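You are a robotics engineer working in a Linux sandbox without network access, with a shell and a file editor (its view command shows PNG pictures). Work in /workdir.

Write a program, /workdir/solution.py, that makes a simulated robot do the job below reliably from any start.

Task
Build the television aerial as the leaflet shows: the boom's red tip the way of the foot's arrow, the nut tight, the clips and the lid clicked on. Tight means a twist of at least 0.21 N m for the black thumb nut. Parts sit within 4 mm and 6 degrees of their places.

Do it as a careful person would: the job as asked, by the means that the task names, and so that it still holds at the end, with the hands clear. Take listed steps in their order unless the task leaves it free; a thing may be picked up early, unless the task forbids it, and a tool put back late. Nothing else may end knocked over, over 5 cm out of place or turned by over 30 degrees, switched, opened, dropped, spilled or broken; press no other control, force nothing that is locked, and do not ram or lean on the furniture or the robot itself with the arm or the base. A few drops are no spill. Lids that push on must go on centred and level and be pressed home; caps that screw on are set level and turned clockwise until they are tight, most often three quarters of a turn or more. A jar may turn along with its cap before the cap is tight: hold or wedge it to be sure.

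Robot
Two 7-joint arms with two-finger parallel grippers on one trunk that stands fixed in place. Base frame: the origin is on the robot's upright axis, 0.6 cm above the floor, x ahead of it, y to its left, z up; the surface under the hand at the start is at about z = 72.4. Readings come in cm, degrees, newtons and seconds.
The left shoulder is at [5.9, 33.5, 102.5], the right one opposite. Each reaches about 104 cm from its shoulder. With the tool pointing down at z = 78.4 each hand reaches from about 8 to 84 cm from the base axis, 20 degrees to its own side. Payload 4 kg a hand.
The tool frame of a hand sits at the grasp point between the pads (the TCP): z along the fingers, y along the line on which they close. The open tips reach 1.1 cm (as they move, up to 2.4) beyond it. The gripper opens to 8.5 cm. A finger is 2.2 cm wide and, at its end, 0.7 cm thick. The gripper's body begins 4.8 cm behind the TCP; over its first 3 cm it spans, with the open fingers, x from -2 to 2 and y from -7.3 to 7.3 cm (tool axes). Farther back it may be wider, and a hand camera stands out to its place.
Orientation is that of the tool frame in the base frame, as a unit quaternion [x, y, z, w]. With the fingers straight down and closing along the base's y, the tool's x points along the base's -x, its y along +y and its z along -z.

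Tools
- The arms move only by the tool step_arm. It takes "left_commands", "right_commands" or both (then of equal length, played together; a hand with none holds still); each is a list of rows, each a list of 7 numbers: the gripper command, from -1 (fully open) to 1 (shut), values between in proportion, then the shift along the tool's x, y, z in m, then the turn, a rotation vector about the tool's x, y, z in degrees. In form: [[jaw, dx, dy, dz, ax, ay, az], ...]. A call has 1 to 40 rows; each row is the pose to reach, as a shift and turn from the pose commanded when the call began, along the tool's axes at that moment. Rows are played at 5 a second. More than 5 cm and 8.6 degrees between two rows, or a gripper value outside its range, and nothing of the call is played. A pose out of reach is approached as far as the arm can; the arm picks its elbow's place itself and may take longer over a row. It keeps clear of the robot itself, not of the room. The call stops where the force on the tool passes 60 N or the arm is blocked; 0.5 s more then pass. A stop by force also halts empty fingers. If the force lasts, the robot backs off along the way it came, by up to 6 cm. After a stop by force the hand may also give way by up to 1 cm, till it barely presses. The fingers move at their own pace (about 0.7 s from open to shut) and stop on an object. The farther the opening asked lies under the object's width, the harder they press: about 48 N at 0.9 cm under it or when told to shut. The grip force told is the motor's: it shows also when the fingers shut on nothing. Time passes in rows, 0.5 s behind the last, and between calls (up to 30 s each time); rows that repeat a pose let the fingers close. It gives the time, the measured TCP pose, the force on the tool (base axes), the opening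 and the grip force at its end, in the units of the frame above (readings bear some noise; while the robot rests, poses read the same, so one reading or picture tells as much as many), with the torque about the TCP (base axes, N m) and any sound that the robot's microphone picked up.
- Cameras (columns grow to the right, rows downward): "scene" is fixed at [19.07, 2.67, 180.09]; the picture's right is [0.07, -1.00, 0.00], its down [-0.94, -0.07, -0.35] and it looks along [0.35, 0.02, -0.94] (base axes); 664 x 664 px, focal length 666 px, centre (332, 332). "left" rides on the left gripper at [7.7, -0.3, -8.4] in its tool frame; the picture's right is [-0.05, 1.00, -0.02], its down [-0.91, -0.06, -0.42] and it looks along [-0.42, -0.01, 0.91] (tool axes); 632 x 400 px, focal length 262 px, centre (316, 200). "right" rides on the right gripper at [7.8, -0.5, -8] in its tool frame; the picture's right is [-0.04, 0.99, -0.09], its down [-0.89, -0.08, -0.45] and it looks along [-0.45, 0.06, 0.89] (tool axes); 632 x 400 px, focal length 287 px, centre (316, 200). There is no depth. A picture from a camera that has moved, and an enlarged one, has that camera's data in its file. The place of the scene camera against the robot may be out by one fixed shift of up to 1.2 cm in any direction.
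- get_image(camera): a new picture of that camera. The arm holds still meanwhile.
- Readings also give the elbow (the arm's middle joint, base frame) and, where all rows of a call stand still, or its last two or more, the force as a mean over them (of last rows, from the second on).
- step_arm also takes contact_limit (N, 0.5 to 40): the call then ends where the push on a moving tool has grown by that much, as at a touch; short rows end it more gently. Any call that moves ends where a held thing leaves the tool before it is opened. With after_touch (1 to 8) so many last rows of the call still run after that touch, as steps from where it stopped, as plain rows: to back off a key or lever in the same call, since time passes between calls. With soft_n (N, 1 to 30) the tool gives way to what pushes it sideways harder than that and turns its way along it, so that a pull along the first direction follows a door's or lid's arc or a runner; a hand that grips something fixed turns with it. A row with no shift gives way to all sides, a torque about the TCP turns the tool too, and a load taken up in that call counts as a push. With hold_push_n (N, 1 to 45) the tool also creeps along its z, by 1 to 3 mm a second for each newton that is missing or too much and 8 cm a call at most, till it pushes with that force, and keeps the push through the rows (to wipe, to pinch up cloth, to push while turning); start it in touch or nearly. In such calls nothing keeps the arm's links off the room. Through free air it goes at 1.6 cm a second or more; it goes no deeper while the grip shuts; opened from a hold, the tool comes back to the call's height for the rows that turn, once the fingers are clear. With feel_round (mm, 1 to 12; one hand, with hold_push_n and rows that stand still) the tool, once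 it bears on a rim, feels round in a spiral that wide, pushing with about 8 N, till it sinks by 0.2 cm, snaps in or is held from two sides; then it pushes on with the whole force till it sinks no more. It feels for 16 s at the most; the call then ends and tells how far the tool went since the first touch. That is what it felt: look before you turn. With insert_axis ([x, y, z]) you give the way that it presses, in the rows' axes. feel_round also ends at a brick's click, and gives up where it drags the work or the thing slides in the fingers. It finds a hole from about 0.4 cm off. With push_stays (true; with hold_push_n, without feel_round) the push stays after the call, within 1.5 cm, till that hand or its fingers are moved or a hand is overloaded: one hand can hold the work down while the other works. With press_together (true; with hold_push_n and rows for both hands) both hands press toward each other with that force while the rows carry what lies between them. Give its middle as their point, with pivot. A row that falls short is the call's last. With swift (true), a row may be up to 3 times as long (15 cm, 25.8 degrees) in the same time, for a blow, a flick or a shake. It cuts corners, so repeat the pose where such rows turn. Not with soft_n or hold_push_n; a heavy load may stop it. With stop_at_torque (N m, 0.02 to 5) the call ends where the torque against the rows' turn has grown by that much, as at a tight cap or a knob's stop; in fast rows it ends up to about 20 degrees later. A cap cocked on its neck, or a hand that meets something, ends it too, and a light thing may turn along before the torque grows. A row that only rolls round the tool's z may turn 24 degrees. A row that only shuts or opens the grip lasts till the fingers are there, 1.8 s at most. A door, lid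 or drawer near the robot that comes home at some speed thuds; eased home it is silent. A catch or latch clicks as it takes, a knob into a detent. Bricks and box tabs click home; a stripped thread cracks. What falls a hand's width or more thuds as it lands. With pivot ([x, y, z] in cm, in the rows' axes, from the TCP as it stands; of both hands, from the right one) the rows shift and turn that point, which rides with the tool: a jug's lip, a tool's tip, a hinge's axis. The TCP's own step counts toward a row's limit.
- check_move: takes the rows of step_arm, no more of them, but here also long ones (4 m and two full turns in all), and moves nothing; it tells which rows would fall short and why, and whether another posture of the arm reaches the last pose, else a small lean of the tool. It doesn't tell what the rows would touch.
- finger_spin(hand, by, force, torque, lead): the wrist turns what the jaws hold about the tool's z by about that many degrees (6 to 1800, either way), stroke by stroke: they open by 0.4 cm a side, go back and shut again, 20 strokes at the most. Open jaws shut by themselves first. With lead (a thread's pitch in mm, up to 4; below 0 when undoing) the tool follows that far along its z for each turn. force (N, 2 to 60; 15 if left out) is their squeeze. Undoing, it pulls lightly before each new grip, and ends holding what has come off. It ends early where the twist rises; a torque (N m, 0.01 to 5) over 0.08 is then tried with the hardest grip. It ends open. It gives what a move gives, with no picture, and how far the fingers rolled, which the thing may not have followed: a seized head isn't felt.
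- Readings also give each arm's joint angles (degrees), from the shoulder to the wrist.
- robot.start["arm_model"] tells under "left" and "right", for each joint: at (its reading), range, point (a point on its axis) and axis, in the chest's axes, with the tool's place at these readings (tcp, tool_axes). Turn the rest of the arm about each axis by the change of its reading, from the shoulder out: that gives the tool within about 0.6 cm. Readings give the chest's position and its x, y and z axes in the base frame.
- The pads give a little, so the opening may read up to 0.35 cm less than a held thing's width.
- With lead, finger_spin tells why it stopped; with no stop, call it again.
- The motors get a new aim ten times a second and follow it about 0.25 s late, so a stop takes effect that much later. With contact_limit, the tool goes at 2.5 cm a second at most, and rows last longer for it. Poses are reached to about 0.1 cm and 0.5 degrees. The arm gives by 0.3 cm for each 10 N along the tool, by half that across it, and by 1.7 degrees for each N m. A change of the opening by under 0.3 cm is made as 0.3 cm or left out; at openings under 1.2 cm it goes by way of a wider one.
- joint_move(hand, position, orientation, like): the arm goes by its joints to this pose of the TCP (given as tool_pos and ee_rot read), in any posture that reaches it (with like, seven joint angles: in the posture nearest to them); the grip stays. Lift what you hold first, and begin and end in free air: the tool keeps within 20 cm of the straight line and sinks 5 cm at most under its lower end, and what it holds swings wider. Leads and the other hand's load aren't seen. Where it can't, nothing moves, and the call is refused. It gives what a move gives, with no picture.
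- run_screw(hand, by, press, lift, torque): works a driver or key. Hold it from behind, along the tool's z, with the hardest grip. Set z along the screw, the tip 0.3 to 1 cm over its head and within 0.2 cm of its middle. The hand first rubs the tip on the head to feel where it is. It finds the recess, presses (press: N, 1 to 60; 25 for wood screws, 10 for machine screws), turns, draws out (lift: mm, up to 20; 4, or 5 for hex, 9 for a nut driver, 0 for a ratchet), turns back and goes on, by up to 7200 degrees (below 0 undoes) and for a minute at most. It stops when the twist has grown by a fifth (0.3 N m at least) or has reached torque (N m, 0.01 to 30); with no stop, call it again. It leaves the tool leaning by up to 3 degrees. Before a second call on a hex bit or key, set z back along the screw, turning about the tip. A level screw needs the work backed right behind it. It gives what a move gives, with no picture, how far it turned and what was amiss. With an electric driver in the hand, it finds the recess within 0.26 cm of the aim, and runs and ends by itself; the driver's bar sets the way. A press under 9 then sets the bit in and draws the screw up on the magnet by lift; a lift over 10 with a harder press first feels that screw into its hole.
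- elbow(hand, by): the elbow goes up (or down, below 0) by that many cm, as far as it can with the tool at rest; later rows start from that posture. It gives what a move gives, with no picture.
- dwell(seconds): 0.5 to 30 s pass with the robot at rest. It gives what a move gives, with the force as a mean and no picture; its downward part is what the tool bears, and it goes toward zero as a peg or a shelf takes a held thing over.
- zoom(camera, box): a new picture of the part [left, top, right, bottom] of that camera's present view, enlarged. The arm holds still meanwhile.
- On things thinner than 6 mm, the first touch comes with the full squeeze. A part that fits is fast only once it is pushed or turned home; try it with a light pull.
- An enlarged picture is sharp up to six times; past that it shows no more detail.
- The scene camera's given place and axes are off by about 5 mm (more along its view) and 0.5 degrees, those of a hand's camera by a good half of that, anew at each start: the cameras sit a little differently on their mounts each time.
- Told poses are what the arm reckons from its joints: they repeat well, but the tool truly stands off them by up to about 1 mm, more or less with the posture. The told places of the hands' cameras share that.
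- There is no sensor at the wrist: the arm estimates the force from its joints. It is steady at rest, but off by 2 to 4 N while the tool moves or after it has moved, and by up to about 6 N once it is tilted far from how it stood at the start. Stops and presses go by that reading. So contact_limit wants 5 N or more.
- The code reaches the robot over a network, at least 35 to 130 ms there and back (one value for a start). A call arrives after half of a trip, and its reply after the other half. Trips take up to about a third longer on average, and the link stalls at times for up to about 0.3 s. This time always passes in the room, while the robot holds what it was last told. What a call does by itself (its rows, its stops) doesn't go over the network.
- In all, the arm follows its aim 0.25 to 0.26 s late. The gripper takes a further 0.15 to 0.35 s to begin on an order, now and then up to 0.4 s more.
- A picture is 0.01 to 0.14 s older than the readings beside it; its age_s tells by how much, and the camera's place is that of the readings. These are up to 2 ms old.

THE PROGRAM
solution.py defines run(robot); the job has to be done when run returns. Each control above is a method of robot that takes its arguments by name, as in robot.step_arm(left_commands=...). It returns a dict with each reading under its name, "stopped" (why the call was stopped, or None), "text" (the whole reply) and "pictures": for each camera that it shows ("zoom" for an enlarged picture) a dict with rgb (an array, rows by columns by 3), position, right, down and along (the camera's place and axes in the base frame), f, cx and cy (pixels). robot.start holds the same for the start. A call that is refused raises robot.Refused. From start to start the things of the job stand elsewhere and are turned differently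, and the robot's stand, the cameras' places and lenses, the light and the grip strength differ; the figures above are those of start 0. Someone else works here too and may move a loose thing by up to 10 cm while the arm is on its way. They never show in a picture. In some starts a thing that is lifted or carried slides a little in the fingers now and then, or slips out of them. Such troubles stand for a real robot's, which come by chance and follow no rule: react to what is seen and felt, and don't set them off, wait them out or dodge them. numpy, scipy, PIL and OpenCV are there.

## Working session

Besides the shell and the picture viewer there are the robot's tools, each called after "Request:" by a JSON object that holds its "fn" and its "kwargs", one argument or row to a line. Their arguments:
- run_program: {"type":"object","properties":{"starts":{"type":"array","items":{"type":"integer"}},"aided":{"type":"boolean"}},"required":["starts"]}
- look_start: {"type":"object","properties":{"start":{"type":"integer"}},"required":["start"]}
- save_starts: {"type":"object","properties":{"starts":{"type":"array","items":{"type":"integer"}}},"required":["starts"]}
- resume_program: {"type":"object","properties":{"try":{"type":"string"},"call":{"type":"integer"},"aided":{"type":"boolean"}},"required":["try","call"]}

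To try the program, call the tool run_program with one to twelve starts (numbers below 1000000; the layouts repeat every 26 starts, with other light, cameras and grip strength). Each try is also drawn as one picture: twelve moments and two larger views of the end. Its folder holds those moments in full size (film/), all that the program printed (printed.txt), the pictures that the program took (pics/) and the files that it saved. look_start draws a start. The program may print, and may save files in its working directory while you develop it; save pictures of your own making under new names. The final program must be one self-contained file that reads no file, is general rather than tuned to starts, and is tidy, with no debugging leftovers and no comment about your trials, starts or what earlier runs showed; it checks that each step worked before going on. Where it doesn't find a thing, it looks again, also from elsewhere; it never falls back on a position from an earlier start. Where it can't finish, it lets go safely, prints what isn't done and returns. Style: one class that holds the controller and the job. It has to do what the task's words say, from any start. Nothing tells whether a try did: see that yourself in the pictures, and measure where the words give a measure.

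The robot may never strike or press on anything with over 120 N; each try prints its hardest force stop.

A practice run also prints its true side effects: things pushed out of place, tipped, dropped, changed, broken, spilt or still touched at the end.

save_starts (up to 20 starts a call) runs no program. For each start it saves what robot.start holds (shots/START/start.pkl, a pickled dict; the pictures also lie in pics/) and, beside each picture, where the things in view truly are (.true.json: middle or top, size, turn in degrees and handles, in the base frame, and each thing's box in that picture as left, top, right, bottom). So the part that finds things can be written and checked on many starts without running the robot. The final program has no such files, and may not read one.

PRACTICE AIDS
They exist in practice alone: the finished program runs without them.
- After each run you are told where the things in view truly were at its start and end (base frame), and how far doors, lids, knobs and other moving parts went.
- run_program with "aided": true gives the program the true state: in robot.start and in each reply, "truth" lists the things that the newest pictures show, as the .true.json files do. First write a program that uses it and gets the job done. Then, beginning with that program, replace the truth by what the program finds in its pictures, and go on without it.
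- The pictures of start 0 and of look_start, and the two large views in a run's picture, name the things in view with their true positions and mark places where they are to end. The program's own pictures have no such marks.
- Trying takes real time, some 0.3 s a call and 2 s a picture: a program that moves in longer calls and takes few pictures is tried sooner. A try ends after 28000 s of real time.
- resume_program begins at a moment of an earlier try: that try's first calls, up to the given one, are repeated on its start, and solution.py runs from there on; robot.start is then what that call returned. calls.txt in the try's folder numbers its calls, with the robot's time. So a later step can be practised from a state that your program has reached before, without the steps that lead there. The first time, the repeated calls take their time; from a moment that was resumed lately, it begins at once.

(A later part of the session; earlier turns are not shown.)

```bash
cd /workdir && cat src/40_job* | head -420
```

```text
# ---------------------------------------------------------------- the controller and the job

ROUGH_LEVEL = 73.5  # the table's height, give or take 2 cm, till the board is measured
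SEEN = 0.58  # the score from which a fit counts
NUT_TORQUE = 0.45
TRIES = 10

# A step of the leaflet: the part, what it goes on, its seat there, and how far above the seat it enters.
Step = namedtuple("Step", "kind base seat entry")
STEPS = [Step("boom", "foot", (0, 0, 5.5), 2.6), Step("nut", "foot", (0, 0, 7.0), 1.1),
         *[Step(kind, "boom", (RIBS[kind][0], 0, 0.45), 1.1) for kind in ("dipole", "reflector")],
         Step("balun", "dipole", (0, 0, 1.93), 1.4), Step("lid", "dipole", (0, 0, 2.85), 0.6),
         *[Step(kind, "boom", (x, 0, 0.45), 1.1) for kind in ("blue", "yellow", "orange") for x in RIBS[kind]]]


class AerialBuilder:
    """Drives the robot through the leaflet's steps. A step that goes wrong raises RuntimeError and is tried again."""

    def __init__(self, robot):
        self.robot, self.last = robot, dict(robot.start)
        self.arms = {hand: arm_of(robot.start, hand) for hand in SIDE_OF}
        self.opening = dict.fromkeys(SIDE_OF, WIDE_OPEN)
        self.mount_error = {hand: np.eye(4) for hand in SIDE_OF}
        self.held = {}
        self.parts, self.reserved, self.mirages, self.misses = [], [], [], []
        self.board = self.site = self.scale = self.room = None
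        self.clicks = self.setbacks = 0
        self.aerial_moved = False

    # ------------------------------------------------------------ what is known of the parts

    def part(self, kind):
        return next(part for part in self.parts if part.kind == kind)

    def known(self, *apart_from):
        return [part for part in self.parts if part.known and all(part is not other for other in apart_from)]

    def built(self):
        return [part for part in self.parts if part.built]

    def lose(self, part, how):
        """Gives a part up as missing. If it hasn't been held since a hunt, what was seen there is a mirage."""
        self.mirages += [body(part.model, part.pose)] * part.hunted
        part.known = part.built
        self.aerial_moved |= part.built
        raise RuntimeError(f"the {part.kind} {how}")

    # ------------------------------------------------------------ readings and moves

    def call(self, name, **arguments):
        """Calls a control of the robot, and keeps track of clicks and of what the hands hold."""
        reply = getattr(self.robot, name)(**arguments)
        self.last.update(reply)
        self.clicks += any(sound in str(reply.get("heard")) for sound in ("snap", "click"))
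        for hand, part in list(self.held.items()):
            motion = self.pose(hand) @ inv(part.pose @ part.grip)
            for carried in self.built() if part.built else [part]:
                carried.pose = motion @ carried.pose
            if self.width(hand) < 0.25 or "left the tool" in str(reply["stopped"]):
                self.lose(self.held.pop(hand), "slipped out of the fingers")
        return reply

    def pose(self, hand):
        pose = shift(*self.last[f"{hand}_tool_pos"])
        pose[:3, :3] = Rotation.from_quat(self.last[f"{hand}_ee_rot"]).as_matrix()
        return pose

    def joints(self, hand):
        return np.array(self.last[f"{hand}_joint angles"])

    def width(self, hand):
        return self.last[f"{hand}_width"]

    def push(self, hand):
        return self.last[f"{hand}_contact_force"][2]

    def play(self, hand, rows, **options):
        """Plays rows of shifts (cm) and turns; tells whether the call was stopped."""
        jaw = np.clip(1 - 2 * self.opening[hand] / WIDE_OPEN, -1, 1)
        rows = np.c_[np.full(len(rows), jaw), np.multiply(rows, [0.01] * 3 + [1] * 3)].round(6)
        return bool(self.call("step_arm", **{f"{hand}_commands": rows.tolist()}, **options)["stopped"])

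    def follow(self, hand, path, stride=3.0, **options):
        """Moves the tool along the poses; tells whether it was stopped or fell short."""
        start = self.pose(hand)
        poses = paced([start, *path], stride)
        for chunk in np.array_split(poses, -(-len(poses) // 40)):
            rows, start = [[*step[:3, 3], *turn_of(step)] for step in inv(start) @ chunk], chunk[-1]
            if self.play(hand, rows, **options) or apart(self.pose(hand), start) > 3.0:
                return True
        return False

    def swing(self, hand, angles):
        """Goes to the joint angles, which keeps the elbow up; tells whether it was stopped."""
        path = list(joint_path(self.arms[hand], self.joints(hand), angles))
        try:
            return bool(self.call("joint_move", hand=hand, position=path[-1][:3, 3].tolist(), like=angles.tolist(),
                                  orientation=Rotation.from_matrix(path[-1][:3, :3]).as_quat().tolist())["stopped"])
        except self.robot.Refused:
            return self.follow(hand, path)

    def feel(self, hand, goal, force=6.0, stride=0.35):
        """Moves gently toward the goal; tells whether it met something."""
        return self.follow(hand, [goal], stride, contact_limit=force)

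    def jaws(self, hand, opening):
        if abs(opening - self.opening[hand]) > 0.05:
            self.opening[hand] = opening
            self.play(hand, np.zeros((2, 6)))

    def back_off(self, hand, way=STAND_OFF):
        self.follow(hand, [self.pose(hand) @ shift(z=-way)], 2.0)

    def lift(self, hand, height):
        self.follow(hand, [shift(z=height) @ self.pose(hand)], 1.2)

    # ------------------------------------------------------------ keeping clear

    def floor(self, sunk=0.0):
        return body(self.room.floor, self.board.pose @ shift(z=-BOARD_THICKNESS - sunk))

    def hand_body(self, hand):
        return body(hand_model(round(self.width(hand), 1)), self.pose(hand))

    def obstacles(self, apart_from):
        return self.known(apart_from) + [self.room]

    def load(self, hand, tool):
        """The hand and what it holds, with the tool at the given pose."""
        bodies = [body(self.hand_body(hand).model, tool)]
        if hand in self.held:
            bodies.append(body(self.held[hand].model, tool @ inv(self.held[hand].grip)))
        return bodies

    def route(self, hand, goal):
        """The lowest free way to the goal, as joint angles; with no room to turn on it, by way of mid-table."""
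        arm, start, others = self.arms[hand], self.pose(hand), [self.hand_body(OTHER[hand])]
        if self.room is not None:
            others += self.obstacles(self.held.get(hand)) + [self.board, self.floor()]
        ends = [(pose, clearance(self.load(hand, pose), others) - 0.3) for pose in (start, goal)]

        def is_free(stops, widening):
            """Near the ends the way may be as tight as they are; away from them the margin widens."""
            for pose in joint_path(arm, *stops):
                margin = min(1.8, *(room + widening * np.linalg.norm((pose - end)[:2, 3]) for end, room in ends))
                if clearance(self.load(hand, pose), others, margin) < margin:
                    return False
            return True

        def way_out(angles):
            """From under something that overhangs, the hand first goes back or sideways."""
            tool = stance(arm, angles).tool
            steps = [way * far for far in (0, 4, 8, 12, 16) for way in (-tool[:3, 2], *np.eye(2, 3), *-np.eye(2, 3))]
            outs = (joint_angles(arm, shift(*step) @ tool, angles) for step in steps[4:])
            return next((out for out in outs if is_free([angles, out], 0.0) and clearance(
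                self.load(hand, stance(arm, out).tool), others) > 0 and is_free([out, raised(arm, out, ROUGH_LEVEL + 24)], 0.15)), angles)

        first, last, (low, high) = self.joints(hand), elbow_up(arm, goal), sorted((start[2, 3], goal[2, 3]))
        leaving, arriving, middle = way_out(first), way_out(last), elbow_up(arm, tool_pose((48, 20 * arm.side, low), 0))
        for vias in ([], [np.r_[middle[:6], angles[6]] for angles in (first, last)]):
            for height in (low, *np.arange(high if high < low + 8 else low + 4, ROUGH_LEVEL + 38, 3.0)):
                stops = [leaving, *(raised(arm, angles, height) for angles in (leaving, *vias, arriving)), arriving]
                if is_free(stops, 0.15):
                    return [b for a, b in zip([first, *stops], [*stops, last]) if np.any(a != b)]
        raise RuntimeError(f"no free way for the {hand} hand")

    def travel(self, hand, goal):
        """Takes the hand through free air to the goal."""
        if any(self.swing(hand, angles) for angles in self.route(hand, goal)) or apart(self.pose(hand), goal) > 2.0:
            raise RuntimeError(f"the {hand} hand was held up on its way")

    def park(self, hand):
        goal = tool_pose((40, 42, 103) if hand == "left" else (62, -29, 104), 0)
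        if apart(self.pose(hand), goal) > 3:
            self.travel(hand, goal)

    # ------------------------------------------------------------ looking

    def view(self, hand, picture):
        camera = shift(*picture["position"])
        camera[:3, :3] = Rotation.from_matrix(np.c_[picture["right"], picture["down"], picture["along"]]).as_matrix()
        fingers = body(hand_model(round(self.width(hand), 1), False), self.pose(hand))
        return make_view(picture, hand, camera @ self.mount_error[hand], [fingers, self.hand_body(OTHER[hand])])

    def zoom(self, hand, corner, size):
        return self.call("zoom", camera=hand, box=np.r_[corner, corner + size].astype(int).tolist())["pictures"]["zoom"]

    def sharp_view(self, hand):
        """The camera's whole view, put together from four enlarged quarters."""
        whole = self.call("get_image", camera=hand)["pictures"][hand]["rgb"]
        height, width = whole.shape[0] // 2, whole.shape[1] // 2
        rgb = np.zeros((4 * height, 4 * width, 3), np.float32)
        for x, y in ((width, height), (0, height), (width, 0), (0, 0)):
            quarter = self.zoom(hand, np.array([x, y]), (width, height))
            gain = whole[y:y + height, x:x + width].mean((0, 1)) / quarter["rgb"].mean((0, 1))
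            rgb[2 * y:2 * (y + height), 2 * x:2 * (x + width)] = np.minimum(quarter["rgb"] * gain, 255)
        return self.view(hand, {**quarter, "rgb": rgb})

    def close_views(self, hand, point, span):
        """The camera's view, and an enlarged one that takes in the span round the point."""
        wide = self.view(hand, self.call("get_image", camera=hand)["pictures"][hand])
        whole = np.array(wide.tone.shape[1::-1])
        size = whole * np.clip(span * wide.f / np.linalg.norm(point - wide.eye) / whole[1], 0.2, 0.7)
        corner = np.clip(project(wide, point) - size / 2, 0, whole - size)
        return [wide, self.view(hand, self.zoom(hand, corner, size))]

    def calibrate(self, hand):
        """Finds how the camera really sits on the hand, from the finger pads at three openings."""
        side, pairs = SIDE_OF[hand], []
        self.park(OTHER[hand])
        self.travel(hand, tool_pose((40, 12 * side, ROUGH_LEVEL + 13), -90 * side))
        for opening in (2.0, 5.0, WIDE_OPEN):
            self.jaws(hand, opening)
            view = self.sharp_view(hand)
            view.screens = []
            pairs.append((pad_model(self.width(hand)), view))
        tool = self.pose(hand)
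        found = max((fit(pairs, tool @ shift(z=z), 0.3, 0.3, carry(inv(tool), view.eye)) for z in (0, -0.4, 0.4)),
                    key=lambda found: found.score)
        if found.score > 0.75:
            self.mount_error[hand] = self.mount_error[hand] @ inv(view.camera) @ tool @ inv(found.pose) @ view.camera

    def overlook(self, hand, x, y, yaw=0.0):
        self.park(OTHER[hand])
        self.travel(hand, tool_pose((x, y, ROUGH_LEVEL + 30), yaw, (8 + x / 7, 0)))
        self.jaws(hand, WIDE_OPEN)
        return self.sharp_view(hand)

    def survey(self, offset=0.0):
        """Views of the whole table from above."""
        return [self.overlook(hand, x - offset, y + offset, -4 * offset)
                for hand, inner, outer in (("right", -8, -29), ("left", 14, 36))
                for x, y in ((36, (inner + outer) / 2), (54, inner), (71, inner), (71, outer), (54, outer))]

    def views_over(self, point):
        """Views from above of the table round the point, taken with an empty hand."""
        x, y = np.clip(point[0] - 6, 32, 66), np.clip(point[1], -22, 40)
        hand = min(SIDE_OF, key=lambda hand: (hand in self.held, SIDE_OF[hand] * (3 - y)))
        return [self.overlook(hand, x + ahead, y + aside) for ahead, aside in ((5, -7), (-3, 0), (5, 8))]

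    def take_stock(self):
        """Measures the kit's size, the board and the room round it, and finds the parts."""
        views = self.survey(2.0 * (self.setbacks % 3))
        foot = measure_foot(views, ROUGH_LEVEL)
        if foot is None:
            raise RuntimeError("the foot is nowhere to be seen")
        board = self.board = find_board(views, foot.pose[2, 3])
        depth, length = board.half
        board.model = make_model([box(depth + 0.3, length + 0.3, (-BOARD_THICKNESS, 0))], pitch=1.0)
        self.room = find_room(views, board)
        self.room.floor = make_model([box(100, 100, (-20, 0))], pitch=30.0)
        site = board.pose @ shift(-depth - 12.5, 0, -BOARD_THICKNESS) @ turn(z=90)
        self.site = site @ shift((3.0 - site[1, 3]) / site[1, 0])
        self.scale = round(foot.scale, 3)
        boom = search(views, "boom", self.scale, board)
        if boom is not None:
            sized = fit([(part_model("boom", self.scale), view) for view in views], boom.pose, 0.2, 0.2, stretch=0.01)
            self.scale = round(self.scale * (1 + 2 * sized.growth) / 3, 3)
        self.parts = [SimpleNamespace(kind=kind, model=part_model(kind, self.scale), pose=None, known=False,
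                                      hunted=False, built=False, clicks=np.inf, presses=0)
                      for kind in PATCHES for _ in RIBS.get(kind, [0])]
        self.part("foot").pose, self.part("foot").known = foot.pose, True
        missing = [part for part in self.parts[1:] if not self.find(part, views)]
        views.clear()
        if missing:
            views = self.survey(4.0)
            for part in missing:
                self.find(part, views)

    def find(self, part, views, **options):
        """Seeks a part in wide views; tells whether it was found."""
        found = search(views, part.kind, self.scale, self.board, self.known(), mirages=self.mirages, **options)
        if found is not None:
            part.pose, part.known = found.pose, True
        return part.known

    def hunt(self, part):
        """Looks for a missing part, however it lies: from above where it was last, then all over the table."""
        near, part.pose, part.hunted = None if part.pose is None else part.pose[:3, 3], None, True
        looks = [partial(self.views_over, near)] * (near is not None) + [partial(self.survey, 4.0), self.survey]
        perches = [{}] + [dict(height=7.0 * self.scale)] * self.part("boom").built
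        if part.kind == "nut":  # it is as dark as the foot's plate
            plate = np.array(list(itertools.product(np.linspace(-7, 7, 8), np.linspace(-4.2, 4.2, 5), [2.3])))
            perches.insert(1, dict(height=1.2 * self.scale, places=carry(self.part("foot").pose, plate * self.scale)))
        for look in looks:
            views = look()
            if any(self.find(part, views, near=near, tumbled=True, **perch) for perch in perches):
                return
        self.mirages = []
        raise RuntimeError(f"the {part.kind} is nowhere to be seen")

    def move_aerial(self, motion):
        for part in self.built():
            part.pose = motion @ part.pose

    def hunt_aerial(self):
        """Finds what is built so far after it has been moved."""
        base = self.part("boom" if self.part("boom").built else "foot")
        found = search(self.views_over(base.pose[:3, 3]), base.kind, self.scale, self.board,
                       height=apart(base.pose, self.part("foot").pose))
        if found is not None:
            self.move_aerial(found.pose @ inv(base.pose))
        self.aerial_moved = False

    def past_others(self, part, views):
        """The views, with the part's neighbours as things that may hide it."""
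        return [screened(view, [other for other in self.known(part) if apart(other.pose, part.pose) < 25])
                for view in views]

    def refit(self, part, views, slack, angle):
        """Corrects a part's pose; tells whether the views show it there."""
        pairs = [(part.model, view) for view in self.past_others(part, views)]
        found = fit(pairs, part.pose, slack, tilt_doubt(part.kind, angle), part.model.middle)
        seen = found.count >= 40 and found.score > SEEN
        if seen:
            part.pose = found.pose
        return seen

    def refit_held(self, hand, views, sideways=0.05):
        """Measures how the held part sits between the pads now."""
        part, tool = self.held[hand], self.pose(hand)
        pinch = carry(part.grip, (0, 0, tip_reach(part.width) - 0.6))
        roll = 0.5 if part.width > FIRM else 4.0
        found = max((fit([(part.model, view) for view in views], part.pose, (slack, sideways, slack),
                         (roll, 12 * slack, 10 * sideways), pinch, axes=tool[:3, :3]) for slack in (0.15, 0.6)),
                    key=lambda found: round(found.score, 2))
        if found.score < SEEN:
            raise RuntimeError(f"the {part.kind} has shifted in the fingers")
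        part.pose, part.grip = found.pose, inv(found.pose) @ tool

    def refit_aerial(self, views, point):
        """Corrects the pose of all that is built so far, which may have slid on the mat."""
        frame, loose = shift(*point), self.known(*self.built())
        pairs = [(joined(self.built(), frame), screened(view, loose)) for view in views]
        found = fit(pairs, frame, (0.35, 0.35, 0.08), (0.1, 0.1, 1.5))
        if found.score < SEEN - 0.03 * self.setbacks:
            self.lose(self.part("foot"), "has been moved")
        self.move_aerial(found.pose @ inv(frame))

    def inspect(self, hand, part):
        """Checks from close by that a loose part is where it was, and corrects its neighbours' poses too."""
        self.jaws(hand, WIDE_OPEN)
        span = min(max(part.model.high - part.model.low) + 3, 14)
        views = self.close_views(hand, carry(part.pose, part.model.middle), span)
        found = close_fit(self.past_others(part, views), part.kind, self.scale, part.pose)
        if found.count < 40 or found.score < (0.45 if part.hunted else SEEN):
            self.lose(part, "isn't where it was")
        part.pose = found.pose
        for other in self.known(part):
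            if not other.built and clearance([other], [part], 5) < 5:
                self.refit(other, views[:1], 0.15, 2.0)

    def look_at(self, part):
        """Inspects a part from the easiest free place over it."""
        tools = np.array([tool_pose(carry(part.pose, part.model.middle), yaw, (ahead, aside)) @ shift(z=-back)
                          for back in (9, 14) for yaw in range(0, 360, 30)
                          for ahead in (0, 15, 30) for aside in (-20, 0, 20)])
        options = [(cost + apart(tool, part.pose) / 3, hand, tool) for hand, arm in self.arms.items()
                   for cost, tool in zip(effort(arm, tools), tools) if cost < np.inf]
        for _, hand, tool in sorted(options, key=lambda option: option[0]):
            if clearance([body(hand_model(WIDE_OPEN), tool)], self.obstacles(None)) > 2.0:
                self.park(OTHER[hand])
                self.travel(hand, tool)
                return self.inspect(hand, part)

    # ------------------------------------------------------------ taking and putting down

    def room_for(self, part, pose, grip, width, play):
        """How clear of everything the hand, open by the play, stays on its way to a grip on the part at the pose."""
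        sunk = self.board.pose[2, 3] - carry(pose, part.model.points)[:, 2].min()
        ground = [self.floor(np.clip(sunk - BOARD_THICKNESS, 0, MAT_THICKNESS)),
                  body(self.board.model, self.board.pose @ shift(z=-np.clip(sunk, 0, 0.3) * (sunk < 0.4)))]
        hands = [body(hand_model(round(width + play, 1)), pose @ grip @ shift(z=-back)) for back in (0, 1.5, 4)]
        least = max(0.15 - 0.1 * self.setbacks, -0.15)
        if (clearance([hands[0], body(hand_model(round(width, 1)), pose @ grip)], ground, least) < least
                or clearance(hands[:1], [body(part.model, pose)], 0.1) < 0.1):
            return -1.0
        return clearance(hands, self.obstacles(part), 1.0)

    def plan_grip(self, part, onward=None, suits=None):
        """The best grip on a loose part as (hand, index, play), or None.

        onward(hand) gives each grip's cost for what is to follow; suits(hand, grip, width) has the last word.
        """
        ways, options = grips(part.kind, self.scale), []
        tools = part.pose @ ways.poses
        shunned = sum(np.maximum(4 - 2 * np.linalg.norm(tools - missed, axis=(1, 2)), 0) for missed in self.misses)
        for hand, arm in self.arms.items():
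            costs = ways.costs + shunned + effort(arm, tools, min(42.0 + 10 * self.setbacks, 62.0))
            costs += onward(hand) if onward else 0.0
            options += [(costs[index], hand, index) for index in np.flatnonzero(costs < np.inf)]
        best, least = None, np.inf
        for cost, hand, index in sorted(options):
            if cost >= least:
                break
            for play, toll in ((1.5, 0.0), (0.9, 0.6)):
                grip, width = ways.poses[index], ways.widths[index]
                room = self.room_for(part, part.pose, grip, width, play)
                total = cost + toll + 4 * (1 - room) ** 2
                if room > 0.1 and total < least and (suits is None or suits(hand, grip, width) is not None):
                    best, least = (hand, index, play), total
        return best

    def close_on(self, hand, part, index, play):
        """Goes in from the stand-off, shuts the fingers and checks what they have."""
        ways = grips(part.kind, self.scale)
        goal, width = part.pose @ ways.poses[index], ways.widths[index]
        self.misses.append(goal)
        self.jaws(hand, width + play)
        if self.feel(hand, goal @ shift(z=0.1 * min(self.setbacks, 2) * (width < FIRM)), 6.0, 0.45):
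            self.back_off(hand, 0.15)
        if apart(self.pose(hand), goal @ shift(z=0.25 * (width < FIRM))) > 0.55:
            raise RuntimeError(f"the fingers met something over the {part.kind}")
        self.jaws(hand, 0.0)
        if self.width(hand) < 0.25 and part.hunted:
            self.lose(part, "isn't where it seemed")
        if not max(width - 0.4, 0.3) < self.width(hand) < width + 0.3:
            self.jaws(hand, width + play)
            raise RuntimeError(f"the fingers missed the {part.kind}")
        off = inv(self.misses.pop()) @ self.pose(hand)
```

```bash
cd /workdir && sed -n 420,899p src/40_job.py
```

```text
        off = inv(self.misses.pop()) @ self.pose(hand)
        part.grip, part.width, part.hunted = ways.poses[index] @ shift(off[0, 3], 0, off[2, 3]), width, False

    def take(self, part, plan):
        """Looks closely at a loose part and grips it as plan() says; gives the hand."""
        ways = grips(part.kind, self.scale)
        for _ in range(4):
            choice = plan()
            if choice is None:
                self.look_at(part)
                choice = plan()
            if choice is None:
                raise RuntimeError(f"no way to grip the {part.kind}")
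            hand, index, play = choice
            self.park(OTHER[hand])
            self.travel(hand, part.pose @ ways.poses[index] @ shift(z=-STAND_OFF))
            self.inspect(hand, part)
            if self.room_for(part, part.pose, ways.poses[index], ways.widths[index], play) > 0.05:
                self.close_on(hand, part, index, play)
                self.held[hand] = part
                return hand
        raise RuntimeError(f"no room for the fingers at the {part.kind}")

    def pick_up(self, part, plan):
        """Takes a part and lifts it, unless something holds it down; gives the hand."""
        hand = self.take(part, plan)
        start = self.pose(hand)
        if self.feel(hand, shift(z=4.0) @ start, 10.0, 0.5):
            self.follow(hand, [start], 0.5)
            self.let_go(hand)
            raise RuntimeError(f"the {part.kind} is caught")
        return hand

    def let_go(self, hand, play=1.2):
        part = self.held.pop(hand)
        self.jaws(hand, max(self.width(hand), part.width) + play)
        self.back_off(hand)

    def set_down(self, hand):
        """Puts the held part down at a free place."""
        self.park(OTHER[hand])
        goal = self.free_place(hand) @ self.held[hand].grip
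        self.travel(hand, shift(z=2.5) @ goal)
        self.feel(hand, shift(z=-0.15) @ goal)
        self.let_go(hand)

    def free_place(self, hand):
        """A pose for the held part on the board or the mat, clear of the others and easy to reach."""
        part, (depth, length) = self.held[hand], self.board.half
        hanging = tool_pose(np.zeros(3), yaw_and_lean(self.pose(hand))[0]) @ inv(part.grip)
        flat = placed(inv(self.board.pose) @ levelled(hanging), np.zeros(3))
        flat = shift(z=-carry(flat, part.model.points)[:, 2].min()) @ flat
        yaws = [0, *(np.arange(0, 360, 45) - heading(flat[:3, np.abs(flat[2, :3]).argmin()]))]
        spots = np.array([shift(x, y, -BOARD_THICKNESS * (x < -depth)) @ turn(z=yaw) @ flat for yaw in yaws
                          for x in np.arange(1.25 - depth - MAT_DEPTH, depth, 1.25) for y in np.arange(-36, 37, 3)])
        poses = self.board.pose @ spots
        change = np.linalg.norm((poses - part.pose) / [3, 3, 3, 25], axis=(1, 2))
        from_site = np.abs(carry(inv(self.site), poses[:, :3, 3])[:, 1])
        from_shoulder = np.linalg.norm(poses[:, :2, 3] - self.arms[hand].shoulder[:2], axis=1)
        costs = (effort(self.arms[hand], poses @ part.grip, 75) + np.abs(change - 0.2 * self.setbacks)
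                 + np.maximum(from_shoulder - 62, 0) / 2 + np.maximum(22 - from_site, 0) / 5 * (part.kind != "boom"))
        others = self.obstacles(part) + self.reserved + [self.building_room(11)] * (part.kind != "boom")
        best, least = None, np.inf
        for index in feasible(costs):
            if costs[index] >= least:
                break
            x, y, _ = carry(spots[index], part.model.points).T
            on_mat = 1 - depth - MAT_DEPTH < x.min() and x.max() < -depth - 2.5
            if np.abs(y).max() < length - 1 and (on_mat or np.abs(x).max() < depth - 0.5):
                room = clearance([body(part.model, poses[index])], others, 3.5)
                total = costs[index] + 0.3 * (3.5 - room) ** 2
                if (room > 0.5 and total < least
                        and self.room_for(part, shift(z=0.8) @ poses[index], part.grip, part.width, 1.5) > 0.5):
                    best, least = poses[index], total
        if best is None:
            raise RuntimeError(f"no free place for the {part.kind}")
        return best

    def building_room(self, half_width):
        return body(make_model([box(23, half_width, (0, 12))], scale=self.scale, pitch=1.0), self.site)

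    def move_aside(self, part, depth=0):
        self.uncover(part, depth)
        self.set_down(self.pick_up(part, partial(self.plan_grip, part)))

    def uncover(self, part, depth=0):
        """Moves away what lies over a part, and then its nearest neighbours till the fingers have room."""
        loose = self.known(part, self.part("foot"), *self.built())
        rising = [body(part.model, shift(z=z) @ part.pose) for z in np.arange(0.6, 3.1, 0.4)]
        for other in sorted(loose, key=lambda other: clearance(rising, [other], 4)):
            room = clearance(rising, [other], 4)
            if depth < 2 and (room < -0.25 or room < 4 and self.plan_grip(part) is None):
                self.move_aside(other, depth + 1)

    def hold_board(self, hand, passing):
        """Holds the board down with the fingertips, well clear of the passing bodies; tells whether there was room."""
        (depth, length), side = self.board.half, SIDE_OF[hand]
        tools = self.board.pose @ np.array([tool_pose((x, y * side, tip_reach(0)), yaw) for yaw in range(0, 360, 45)
                                            for x in np.arange(2 - depth, 2, 2) for y in np.arange(length - 2, 5, -2)])
        for tool in tools[feasible(effort(self.arms[hand], tools) + np.abs(36 - tools[:, 1, 3] * side) / 10)]:
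            fingers = [body(hand_model(0.0), tool)]
            if clearance(fingers, self.obstacles(None)) > 0.8 and clearance(fingers, passing, 7.0) > 6.0:
                self.bear_on(hand, self.touch(hand, tool), 22.0)
                return True
        return False

    def carry_foot(self, *stops):
        """Takes the foot, with what is built on it, through the poses to the last one.

        A stretched arm may bear only part of its weight, so the other hand keeps the board from being dragged along.
        """
        foot = self.part("foot")
        handle = self.part("nut") if self.part("nut").built else foot
        arrivals = stops[-1] @ inv(foot.pose) @ handle.pose @ grips(handle.kind, self.scale).poses
        hand = self.take(handle, partial(self.plan_grip, handle, lambda hand: effort(self.arms[hand], arrivals)))
        grip, level = inv(foot.pose) @ handle.pose @ handle.grip, foot.pose[2, 3] + 1.3
        tools = [shift(z=level - stop[2, 3]) @ stop @ grip for stop in (foot.pose, *stops)]
        path = [pose for a, b in zip(tools, tools[1:]) for pose in sweep(self.arms[hand], a, b)]
        helped = clearance([foot], [self.board]) < 0.5 and self.hold_board(
            OTHER[hand], [one for tool in path[::3] for one in self.load(hand, tool)])
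        self.follow(hand, path, 1.0)
        self.feel(hand, shift(z=-1.0) @ stops[-1] @ grip, 8.0, 0.25)
        self.let_go(hand)
        if helped:
            self.back_off(OTHER[hand])
        foot.built = True
        self.move_aerial(stops[-1] @ inv(foot.pose))
        self.jaws(hand, WIDE_OPEN)
        saddle = self.seat_of(STEPS[0])[:3, 3]
        self.refit_aerial(self.close_views(hand, saddle, 14), saddle)

    def draw_aerial_from(self, part):
        """Sets the aerial aside, so that a part that has fallen under it lies open."""
        home, others = self.part("foot").pose, self.known(*self.built()) + [self.room]
        column = [body(part.model, shift(z=z) @ part.pose) for z in (0, 5)]

        def aerial_at(way):
            return [body(one.model, home @ shift(*way) @ inv(home) @ one.pose) for one in self.built()]

        ways = np.array(list(itertools.product(range(-30, 31, 4), (-5, 0, 5))))
        merits = np.array([clearance(column, aerial_at(way), 7.0) - 0.05 * np.abs(way).sum() for way in ways])
        for way in ways[feasible(np.where(merits > 1, -merits, np.inf))]:
            if all(clearance(aerial_at(u * way), others, 0.3) > u - 0.8 for u in np.linspace(0.2, 1, 5)):
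                return self.carry_foot(home @ shift(*way))
        raise RuntimeError(f"the {part.kind} is out of reach")

    # ------------------------------------------------------------ bringing a part to its seat

    def seat_of(self, step):
        return self.part(step.base).pose @ shift(*np.multiply(step.seat, self.scale))

    def seat_effort(self, kind, seat, hand, grip):
        return np.array([effort(self.arms[hand], seat @ same @ grip, 3.0 if kind == "nut" else 33.0)
                         for same in alike(kind)])

    def seat_for(self, part, seat, hand, grip, width):
        """Of the ways round in which a part fits its seat, the best for this grip, or None."""
        lifted = shift(z=0.4 if part.kind == "balun" else 0.1)
        least = (-0.1 if hand in self.held else 0.05) - 0.05 * self.setbacks
        for index in feasible(self.seat_effort(part.kind, seat, hand, grip)):
            pose = seat @ alike(part.kind)[index]
            if width > FIRM and self.room_for(part, pose @ lifted, grip, width, 0.4) > least:
                return pose
        return None

    def meeting_for(self, part, seat, giver, grip, width):
        """Where and by which grip the other hand can take the part over to seat it: (pose, index), or None."""
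        taker, ways = OTHER[giver], grips(part.kind, self.scale)
        points, offers = [carry(self.part("foot").pose, (-3, -17, height)) for height in (11, 14, 17, 21, 25)], []
        for index in np.flatnonzero((ways.widths > FIRM) & (ways.poses[:, 2, 2] < -0.999)):
            poses = meetings(grip, ways.poses[index], SIDE_OF[giver], points)
            costs = (effort(self.arms[giver], poses @ grip, 105) + poses[:, 2, 3] / 3
                     + effort(self.arms[taker], poses @ ways.poses[index], 105) + 3 * ways.costs[index])
            offers.append((costs.min(), index, poses[feasible(costs)]))
        giving = [body(hand_model(round(width + play, 1)), grip) for play in (0, 1.8)]
        for _, index, poses in sorted(offers, key=lambda offer: offer[0]):
            taking = [body(hand_model(round(min(ways.widths[index] + play, WIDE_OPEN), 1)),
                           ways.poses[index] @ shift(z=-back))
                      for play, back in ((0, 0), (1.6, 0), (1.6, 2), (WIDE_OPEN, STAND_OFF))]
            if (clearance(taking, giving, 0.3) > (0.0 if giver in self.held else 0.25)
                    and self.seat_for(part, seat, taker, ways.poses[index], ways.widths[index]) is not None):
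                for pose in poses:
                    group = [body(one.model, pose @ one.pose) for one in giving + taking] + [body(part.model, pose)]
                    if clearance(group, self.obstacles(part) + [self.board, self.floor()], 2.0) >= 2.0:
                        return pose, index
        return None

    def plan_fetch(self, part, seat):
        """A grip with which a part can be seated, or be handed over if it doesn't lie upright."""
        ways = grips(part.kind, self.scale)
        if tilt(part.pose) > 45:
            at_clip = np.abs((ways.poses @ [0, 0, 1.8, 1])[:, 1]) < 3.9 * self.scale * (part.kind in ROD_LENGTH)
            return self.plan_grip(part, lambda hand: np.where(at_clip, np.inf, 1 - SIDE_OF[hand] * ways.poses[:, 2, 1]),
                                  partial(self.meeting_for, part, seat))
        return self.plan_grip(part, lambda hand: self.seat_effort(part.kind, seat, hand, ways.poses).min(0),
                              partial(self.seat_for, part, seat))

    def hand_over(self, giver, seat):
        """The other hand takes the held part from its top; gives that hand."""
        part, taker = self.held[giver], OTHER[giver]
        meeting, ways = self.meeting_for(part, seat, giver, part.grip, part.width), grips(part.kind, self.scale)
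        if meeting is None:
            raise RuntimeError(f"the {part.kind} can't be handed over as it is held")
        pose, index = meeting
        self.travel(giver, pose @ part.grip)
        self.jaws(taker, WIDE_OPEN)
        self.travel(taker, part.pose @ ways.poses[index] @ shift(z=-STAND_OFF))
        self.refit_held(giver, self.close_views(taker, carry(part.pose, part.model.middle), 10), 0.2)
        self.close_on(taker, part, index, 1.6)
        self.held[taker] = self.held.pop(giver)
        self.jaws(giver, self.width(giver) + 1.8)
        self.back_off(giver)
        self.park(giver)
        return taker

    def fetch(self, kind, seat):
        """Gets a part of this kind into a hand that can seat it; gives the hand."""
        spare = [part for part in self.parts if part.kind == kind and not part.built]
        if not any(part.known for part in spare):
            self.hunt(spare[0])
        spare = sorted((part for part in spare if part.known), key=lambda part: apart(part.pose, seat))
        part = next((part for part in spare if self.plan_fetch(part, seat)), spare[0])
        self.uncover(part)
        if self.plan_fetch(part, seat) is None:
            if self.setbacks > 1 and clearance([part], [self.building_room(11)]) < 0 and self.plan_grip(part) is None:
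                self.draw_aerial_from(part)
            self.move_aside(part)
            self.place_foot()
        hand = self.pick_up(part, partial(self.plan_fetch, part, seat))
        return self.hand_over(hand, seat) if tilt(part.pose) > 45 else hand

    def look_at_seat(self, hand, step):
        """Fresh views of the step's seat, with which the aerial's pose is corrected."""
        point = carry(self.seat_of(step), (0, 0, step.entry + 1))
        views = self.close_views(hand, point, 9)
        if hand in self.held:
            self.refit_held(hand, views)
        self.refit_aerial(views, point)
        self.refit(self.part(step.base), views, 0.08, 0.7)
        return views

    def aim(self, hand, step):
        """The tool's pose with the held part in its seat."""
        part, seat = self.held[hand], self.seat_of(step)
        pose = min((seat @ same for same in alike(part.kind)), key=lambda pose: np.abs(pose - part.pose).sum())
        if apart(part.pose, seat) > 8 or tilt(inv(pose) @ part.pose) > (3 if part.kind == "nut" else 12):
            pose = self.seat_for(part, seat, hand, part.grip, part.width)
        if pose is None:
            raise RuntimeError(f"the {part.kind} can't be seated as it is held")
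        return pose @ part.grip

    def lower_into(self, hand, step):
        """Lowers the held part into its seat, by eye and then by feel."""
        entry, proud = step.entry * self.scale, {"nut": 0.85, "balun": 0.75, "boom": 0.3}.get(step.kind, 0.35)
        for attempt in range(4):
            self.travel(hand, shift(z=entry + 1.8) @ self.aim(hand, step))
            self.look_at_seat(hand, step)
            goal = self.aim(hand, step)
            self.follow(hand, [shift(z=entry + 0.6) @ goal], 1.5)
            self.feel(hand, shift(z=-0.35) @ goal, 7.0, 0.2)
            left = self.pose(hand)[2, 3] - goal[2, 3]
            if left > proud and attempt and step.kind in ("boom", "nut"):
                self.play(hand, np.zeros((5, 6)), hold_push_n=9, feel_round=3)
                left = self.pose(hand)[2, 3] - goal[2, 3]
            if left < proud or self.clicks > self.held[hand].clicks:
                return
            self.lift(hand, entry + 1.8 - left)
        raise RuntimeError(f"the {step.kind} doesn't go into its seat")

    def seat(self, hand, step):
        """Seats the held part. If it slips out just over the seat, that is where it is looked for first."""
        part = self.held[hand]
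        part.clicks, part.presses = self.clicks, 0
        try:
            self.lower_into(hand, step)
        finally:
            if not part.known and apart(part.pose, self.seat_of(step)) < 5:
                part.pose, part.known = self.seat_of(step) @ shift(z=0.3), True

    def sits(self, part, step, proud=0.9):
        off, angle = misfit(part.kind, part.pose, self.seat_of(step))
        return np.linalg.norm(off[:2]) < 0.4 and abs(off[2]) < proud and angle < 6

    def check_seated(self, hand, part, step, proud):
        self.jaws(hand, WIDE_OPEN)
        views = self.look_at_seat(hand, step)
        part.pose = self.seat_of(step)
        if not self.refit(part, views, 0.2, 3.0):
            self.lose(part, "isn't in its seat")
        if not self.sits(part, step, proud):
            raise RuntimeError(f"the {part.kind} doesn't sit right")

    # ------------------------------------------------------------ making parts fast

    def over_boom(self, hand, x, z, yaws=(90, -90), lean=0.0):
        """The easiest tool pose over the boom with the shut fingertips at x and z."""
        spot = self.part("boom").pose @ shift(x * self.scale, 0, z * self.scale) @ turn(y=lean)
        tools = np.array([spot @ turn(z=yaw) @ turn(x=180) @ shift(z=-tip_reach(0)) for yaw in yaws])
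        return tools[effort(self.arms[hand], tools).argmin()]

    def top_of(self, part):
        """Where a seated part's top is along the boom and above it, and the hand on that side."""
        boom = self.part("boom").pose
        x, _, z = carry(inv(boom) @ part.pose, (0, 0, PRESS_HEIGHT.get(part.kind, 2.98) * self.scale)) / self.scale
        return x, z, "left" if x * boom[1, 0] > 0 else "right"

    def touch(self, hand, tool):
        """Sets the shut fingertips down at the pose; gives the force that was read in free air."""
        self.jaws(hand, 0.0)
        self.travel(hand, tool @ shift(z=-2.5))
        self.follow(hand, [tool @ shift(z=-1.0)], 1.5)
        free = self.push(hand)
        self.feel(hand, tool @ shift(z=0.5), 6.0, 0.2)
        return free

    def bear_on(self, hand, free, force, clicks=np.inf):
        """Pushes down, step by step, up to the force or till there have been more clicks than these."""
        for _ in range(12):
            lacking = force - (self.push(hand) - free)
            if lacking < 2 or self.clicks > clicks:
                break
            self.follow(hand, [shift(z=-min(0.4, lacking / 30)) @ self.pose(hand)], 0.2)

    def press(self, part):
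        """Presses a seated part till it clicks, the other hand keeping the aerial from tipping; gives the hand."""
        x, z, hand = self.top_of(part)
        helper, far_out = OTHER[hand], abs(x) > 10
        part.presses += 1
        self.park(helper)
        if far_out:
            rest = self.top_of(self.part("lid"))[:2] if x > 0 else (11.0, 1.5)
            self.bear_on(helper, self.touch(helper, self.over_boom(helper, *rest)), 14.0)
        self.bear_on(hand, self.touch(hand, self.over_boom(hand, x, z)), 42.0 + 5 * part.presses, part.clicks)
        self.back_off(hand, STAND_OFF + 1)
        if far_out:
            self.back_off(helper)
        return hand

    def tighten(self, hand):
        """Runs the held nut down the stud while the other hand holds the boom; tells whether it got tight."""
        nut, helper = self.held.pop(hand), OTHER[hand]
        end = SIDE_OF[helper] * np.sign(self.part("boom").pose[1, 0])
        hold = self.over_boom(helper, 17.0 * end, 0.1, [90 - 90 * end], 25 * end)
        self.jaws(helper, 4.0)
        self.travel(helper, hold @ shift(z=-4))
        self.feel(helper, hold)
        self.jaws(helper, 0.0)
        stops = 0
        for _ in range(7):
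            reason = str(self.call("finger_spin", hand=hand, by=1800, lead=1.0, torque=NUT_TORQUE)["stopped"])
            self.opening[hand] = self.width(hand)
            stops = stops + 1 if "torque asked for" in reason else 0
            if stops == 2 or "nothing" in reason:
                break
        self.jaws(hand, nut.width + 1.6)
        self.jaws(helper, 4.0)
        self.back_off(helper)
        self.back_off(hand)
        return stops > 0

    # ------------------------------------------------------------ the steps

    def place_foot(self):
        """Brings the foot to the middle of the mat, where both hands reach all of the aerial."""
        foot = self.part("foot")
        if not foot.known:
            self.hunt(foot)
        (along, across, height), angle = misfit("foot", foot.pose, self.site)
        if foot.built and np.hypot(along, across) < 3 and angle < 10:
            return
        share = min(1.0, 9.0 / max(abs(across), 1.0))
        turned = self.site @ shift(along * share, across * share, height)
        drawn = placed(foot.pose, turned[:3, 3])
        self.reserved = [body(foot.model, pose) for u in np.linspace(0.1, 1, 10) for pose in (
            foot.pose + u * (drawn - foot.pose), turned @ turn(z=180 * u), turned + u * (self.site - turned))]
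        in_way = [part for part in self.known(foot, *self.built())
                  if clearance([part], self.reserved) < min(0.8, clearance([part], [foot]) - 0.2)
                  or part.kind != "boom" and clearance([part], [self.building_room(8)]) < 0]
        for part in sorted(in_way, key=lambda part: part.pose[0, 3]):
            self.move_aside(part)
        self.carry_foot(drawn, turned, self.site)
        self.reserved = []

    def bring(self, step):
        """Gets a hand to the step's seat with the part in it, whether that is there already or not."""
        seat = self.seat_of(step)
        for part in self.known(*self.built()):
            if part.kind == step.kind and part.presses < 2 and self.sits(part, step):
                part.clicks = min(part.clicks, self.clicks)
                if part.kind == "nut":
                    return self.take(part, partial(self.plan_fetch, part, seat)), part
                x, z, hand = self.top_of(part)
                self.park(OTHER[hand])
                self.travel(hand, self.over_boom(hand, x, z + STAND_OFF))
                return hand, part
        hand = self.fetch(step.kind, seat)
        self.seat(hand, step)
        return hand, self.held[hand]

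    def install(self, step):
        """Does one step of the leaflet, or what is left of it, and checks it."""
        self.place_foot()
        hand, part = self.bring(step)
        if part.kind == "nut":
            fast = self.tighten(hand)
        else:
            if hand in self.held:
                self.let_go(hand, 0.7)
            if part.kind not in ("boom", "balun") and self.clicks == part.clicks:
                self.check_seated(hand, part, step, 0.7)
                hand = self.press(part)
            fast = part.kind in ("boom", "balun") or self.clicks > part.clicks
        self.check_seated(hand, part, step, 0.4)
        if not fast:
            raise RuntimeError(f"the {part.kind} isn't fast")
        part.built = True

    def withdraw(self):
        """Draws the hands back from the work; the heavy foot is let down where it is."""
        for hand in sorted(SIDE_OF, key=lambda hand: hand in self.held):
            if hand not in self.held:
                if self.pose(hand)[2, 3] < ROUGH_LEVEL + 27:
                    if self.width(hand) > self.opening[hand] + 0.3:
                        self.jaws(hand, self.width(hand) + 1.0)
                    self.back_off(hand, 5.0)
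            elif self.held[hand].kind == "foot" or self.held[hand].built:
                self.feel(hand, shift(z=-3.0) @ self.pose(hand), 8.0)
                self.let_go(hand)
            else:
                self.lift(hand, 3.0)

    def recover(self):
        """Frees the hands after a setback, and looks for whatever has fallen or been moved."""
        self.withdraw()
        if self.aerial_moved:
            self.hunt_aerial()
        for hand in list(self.held):
            self.set_down(hand)
        for part in self.parts:
            if not part.known and part.pose is not None:
                self.hunt(part)

    def persist(self, action, *arguments):
        """Tries an action till it works; tells whether it did."""
        self.mirages, self.misses = [], []
        for tries in range(TRIES):
            self.setbacks = min(tries, 5)
            try:
                if self.setbacks:
                    self.recover()
                action(*arguments)
                return True
            except Exception as setback:
                print(f"setback: {setback}")
        return False

    def leave(self, hand):
        """Lays down what the hand may still hold, right where it is, and takes the hand away."""
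        if hand in self.held:
            self.feel(hand, shift(z=-30.0) @ self.pose(hand), 6.0, 0.5)
            self.let_go(hand)
        self.park(hand)

    def build(self):
        """Goes through the job in the leaflet's order, and stops at a step that can't be done."""
        jobs = [*[(self.calibrate, hand) for hand in SIDE_OF], (self.take_stock,), (self.place_foot,),
                *[(self.install, step) for step in STEPS]]
        if all(self.persist(*job) for job in jobs):
            print("the aerial is built")
        else:
            print("not done:", ", ".join(step.kind for step in STEPS[max(len(self.built()) - 1, 0):]))
            with suppress(Exception):
                self.recover()
        for hand in SIDE_OF:
            with suppress(Exception):
                self.leave(hand)


def run(robot):
    AerialBuilder(robot).build()
```

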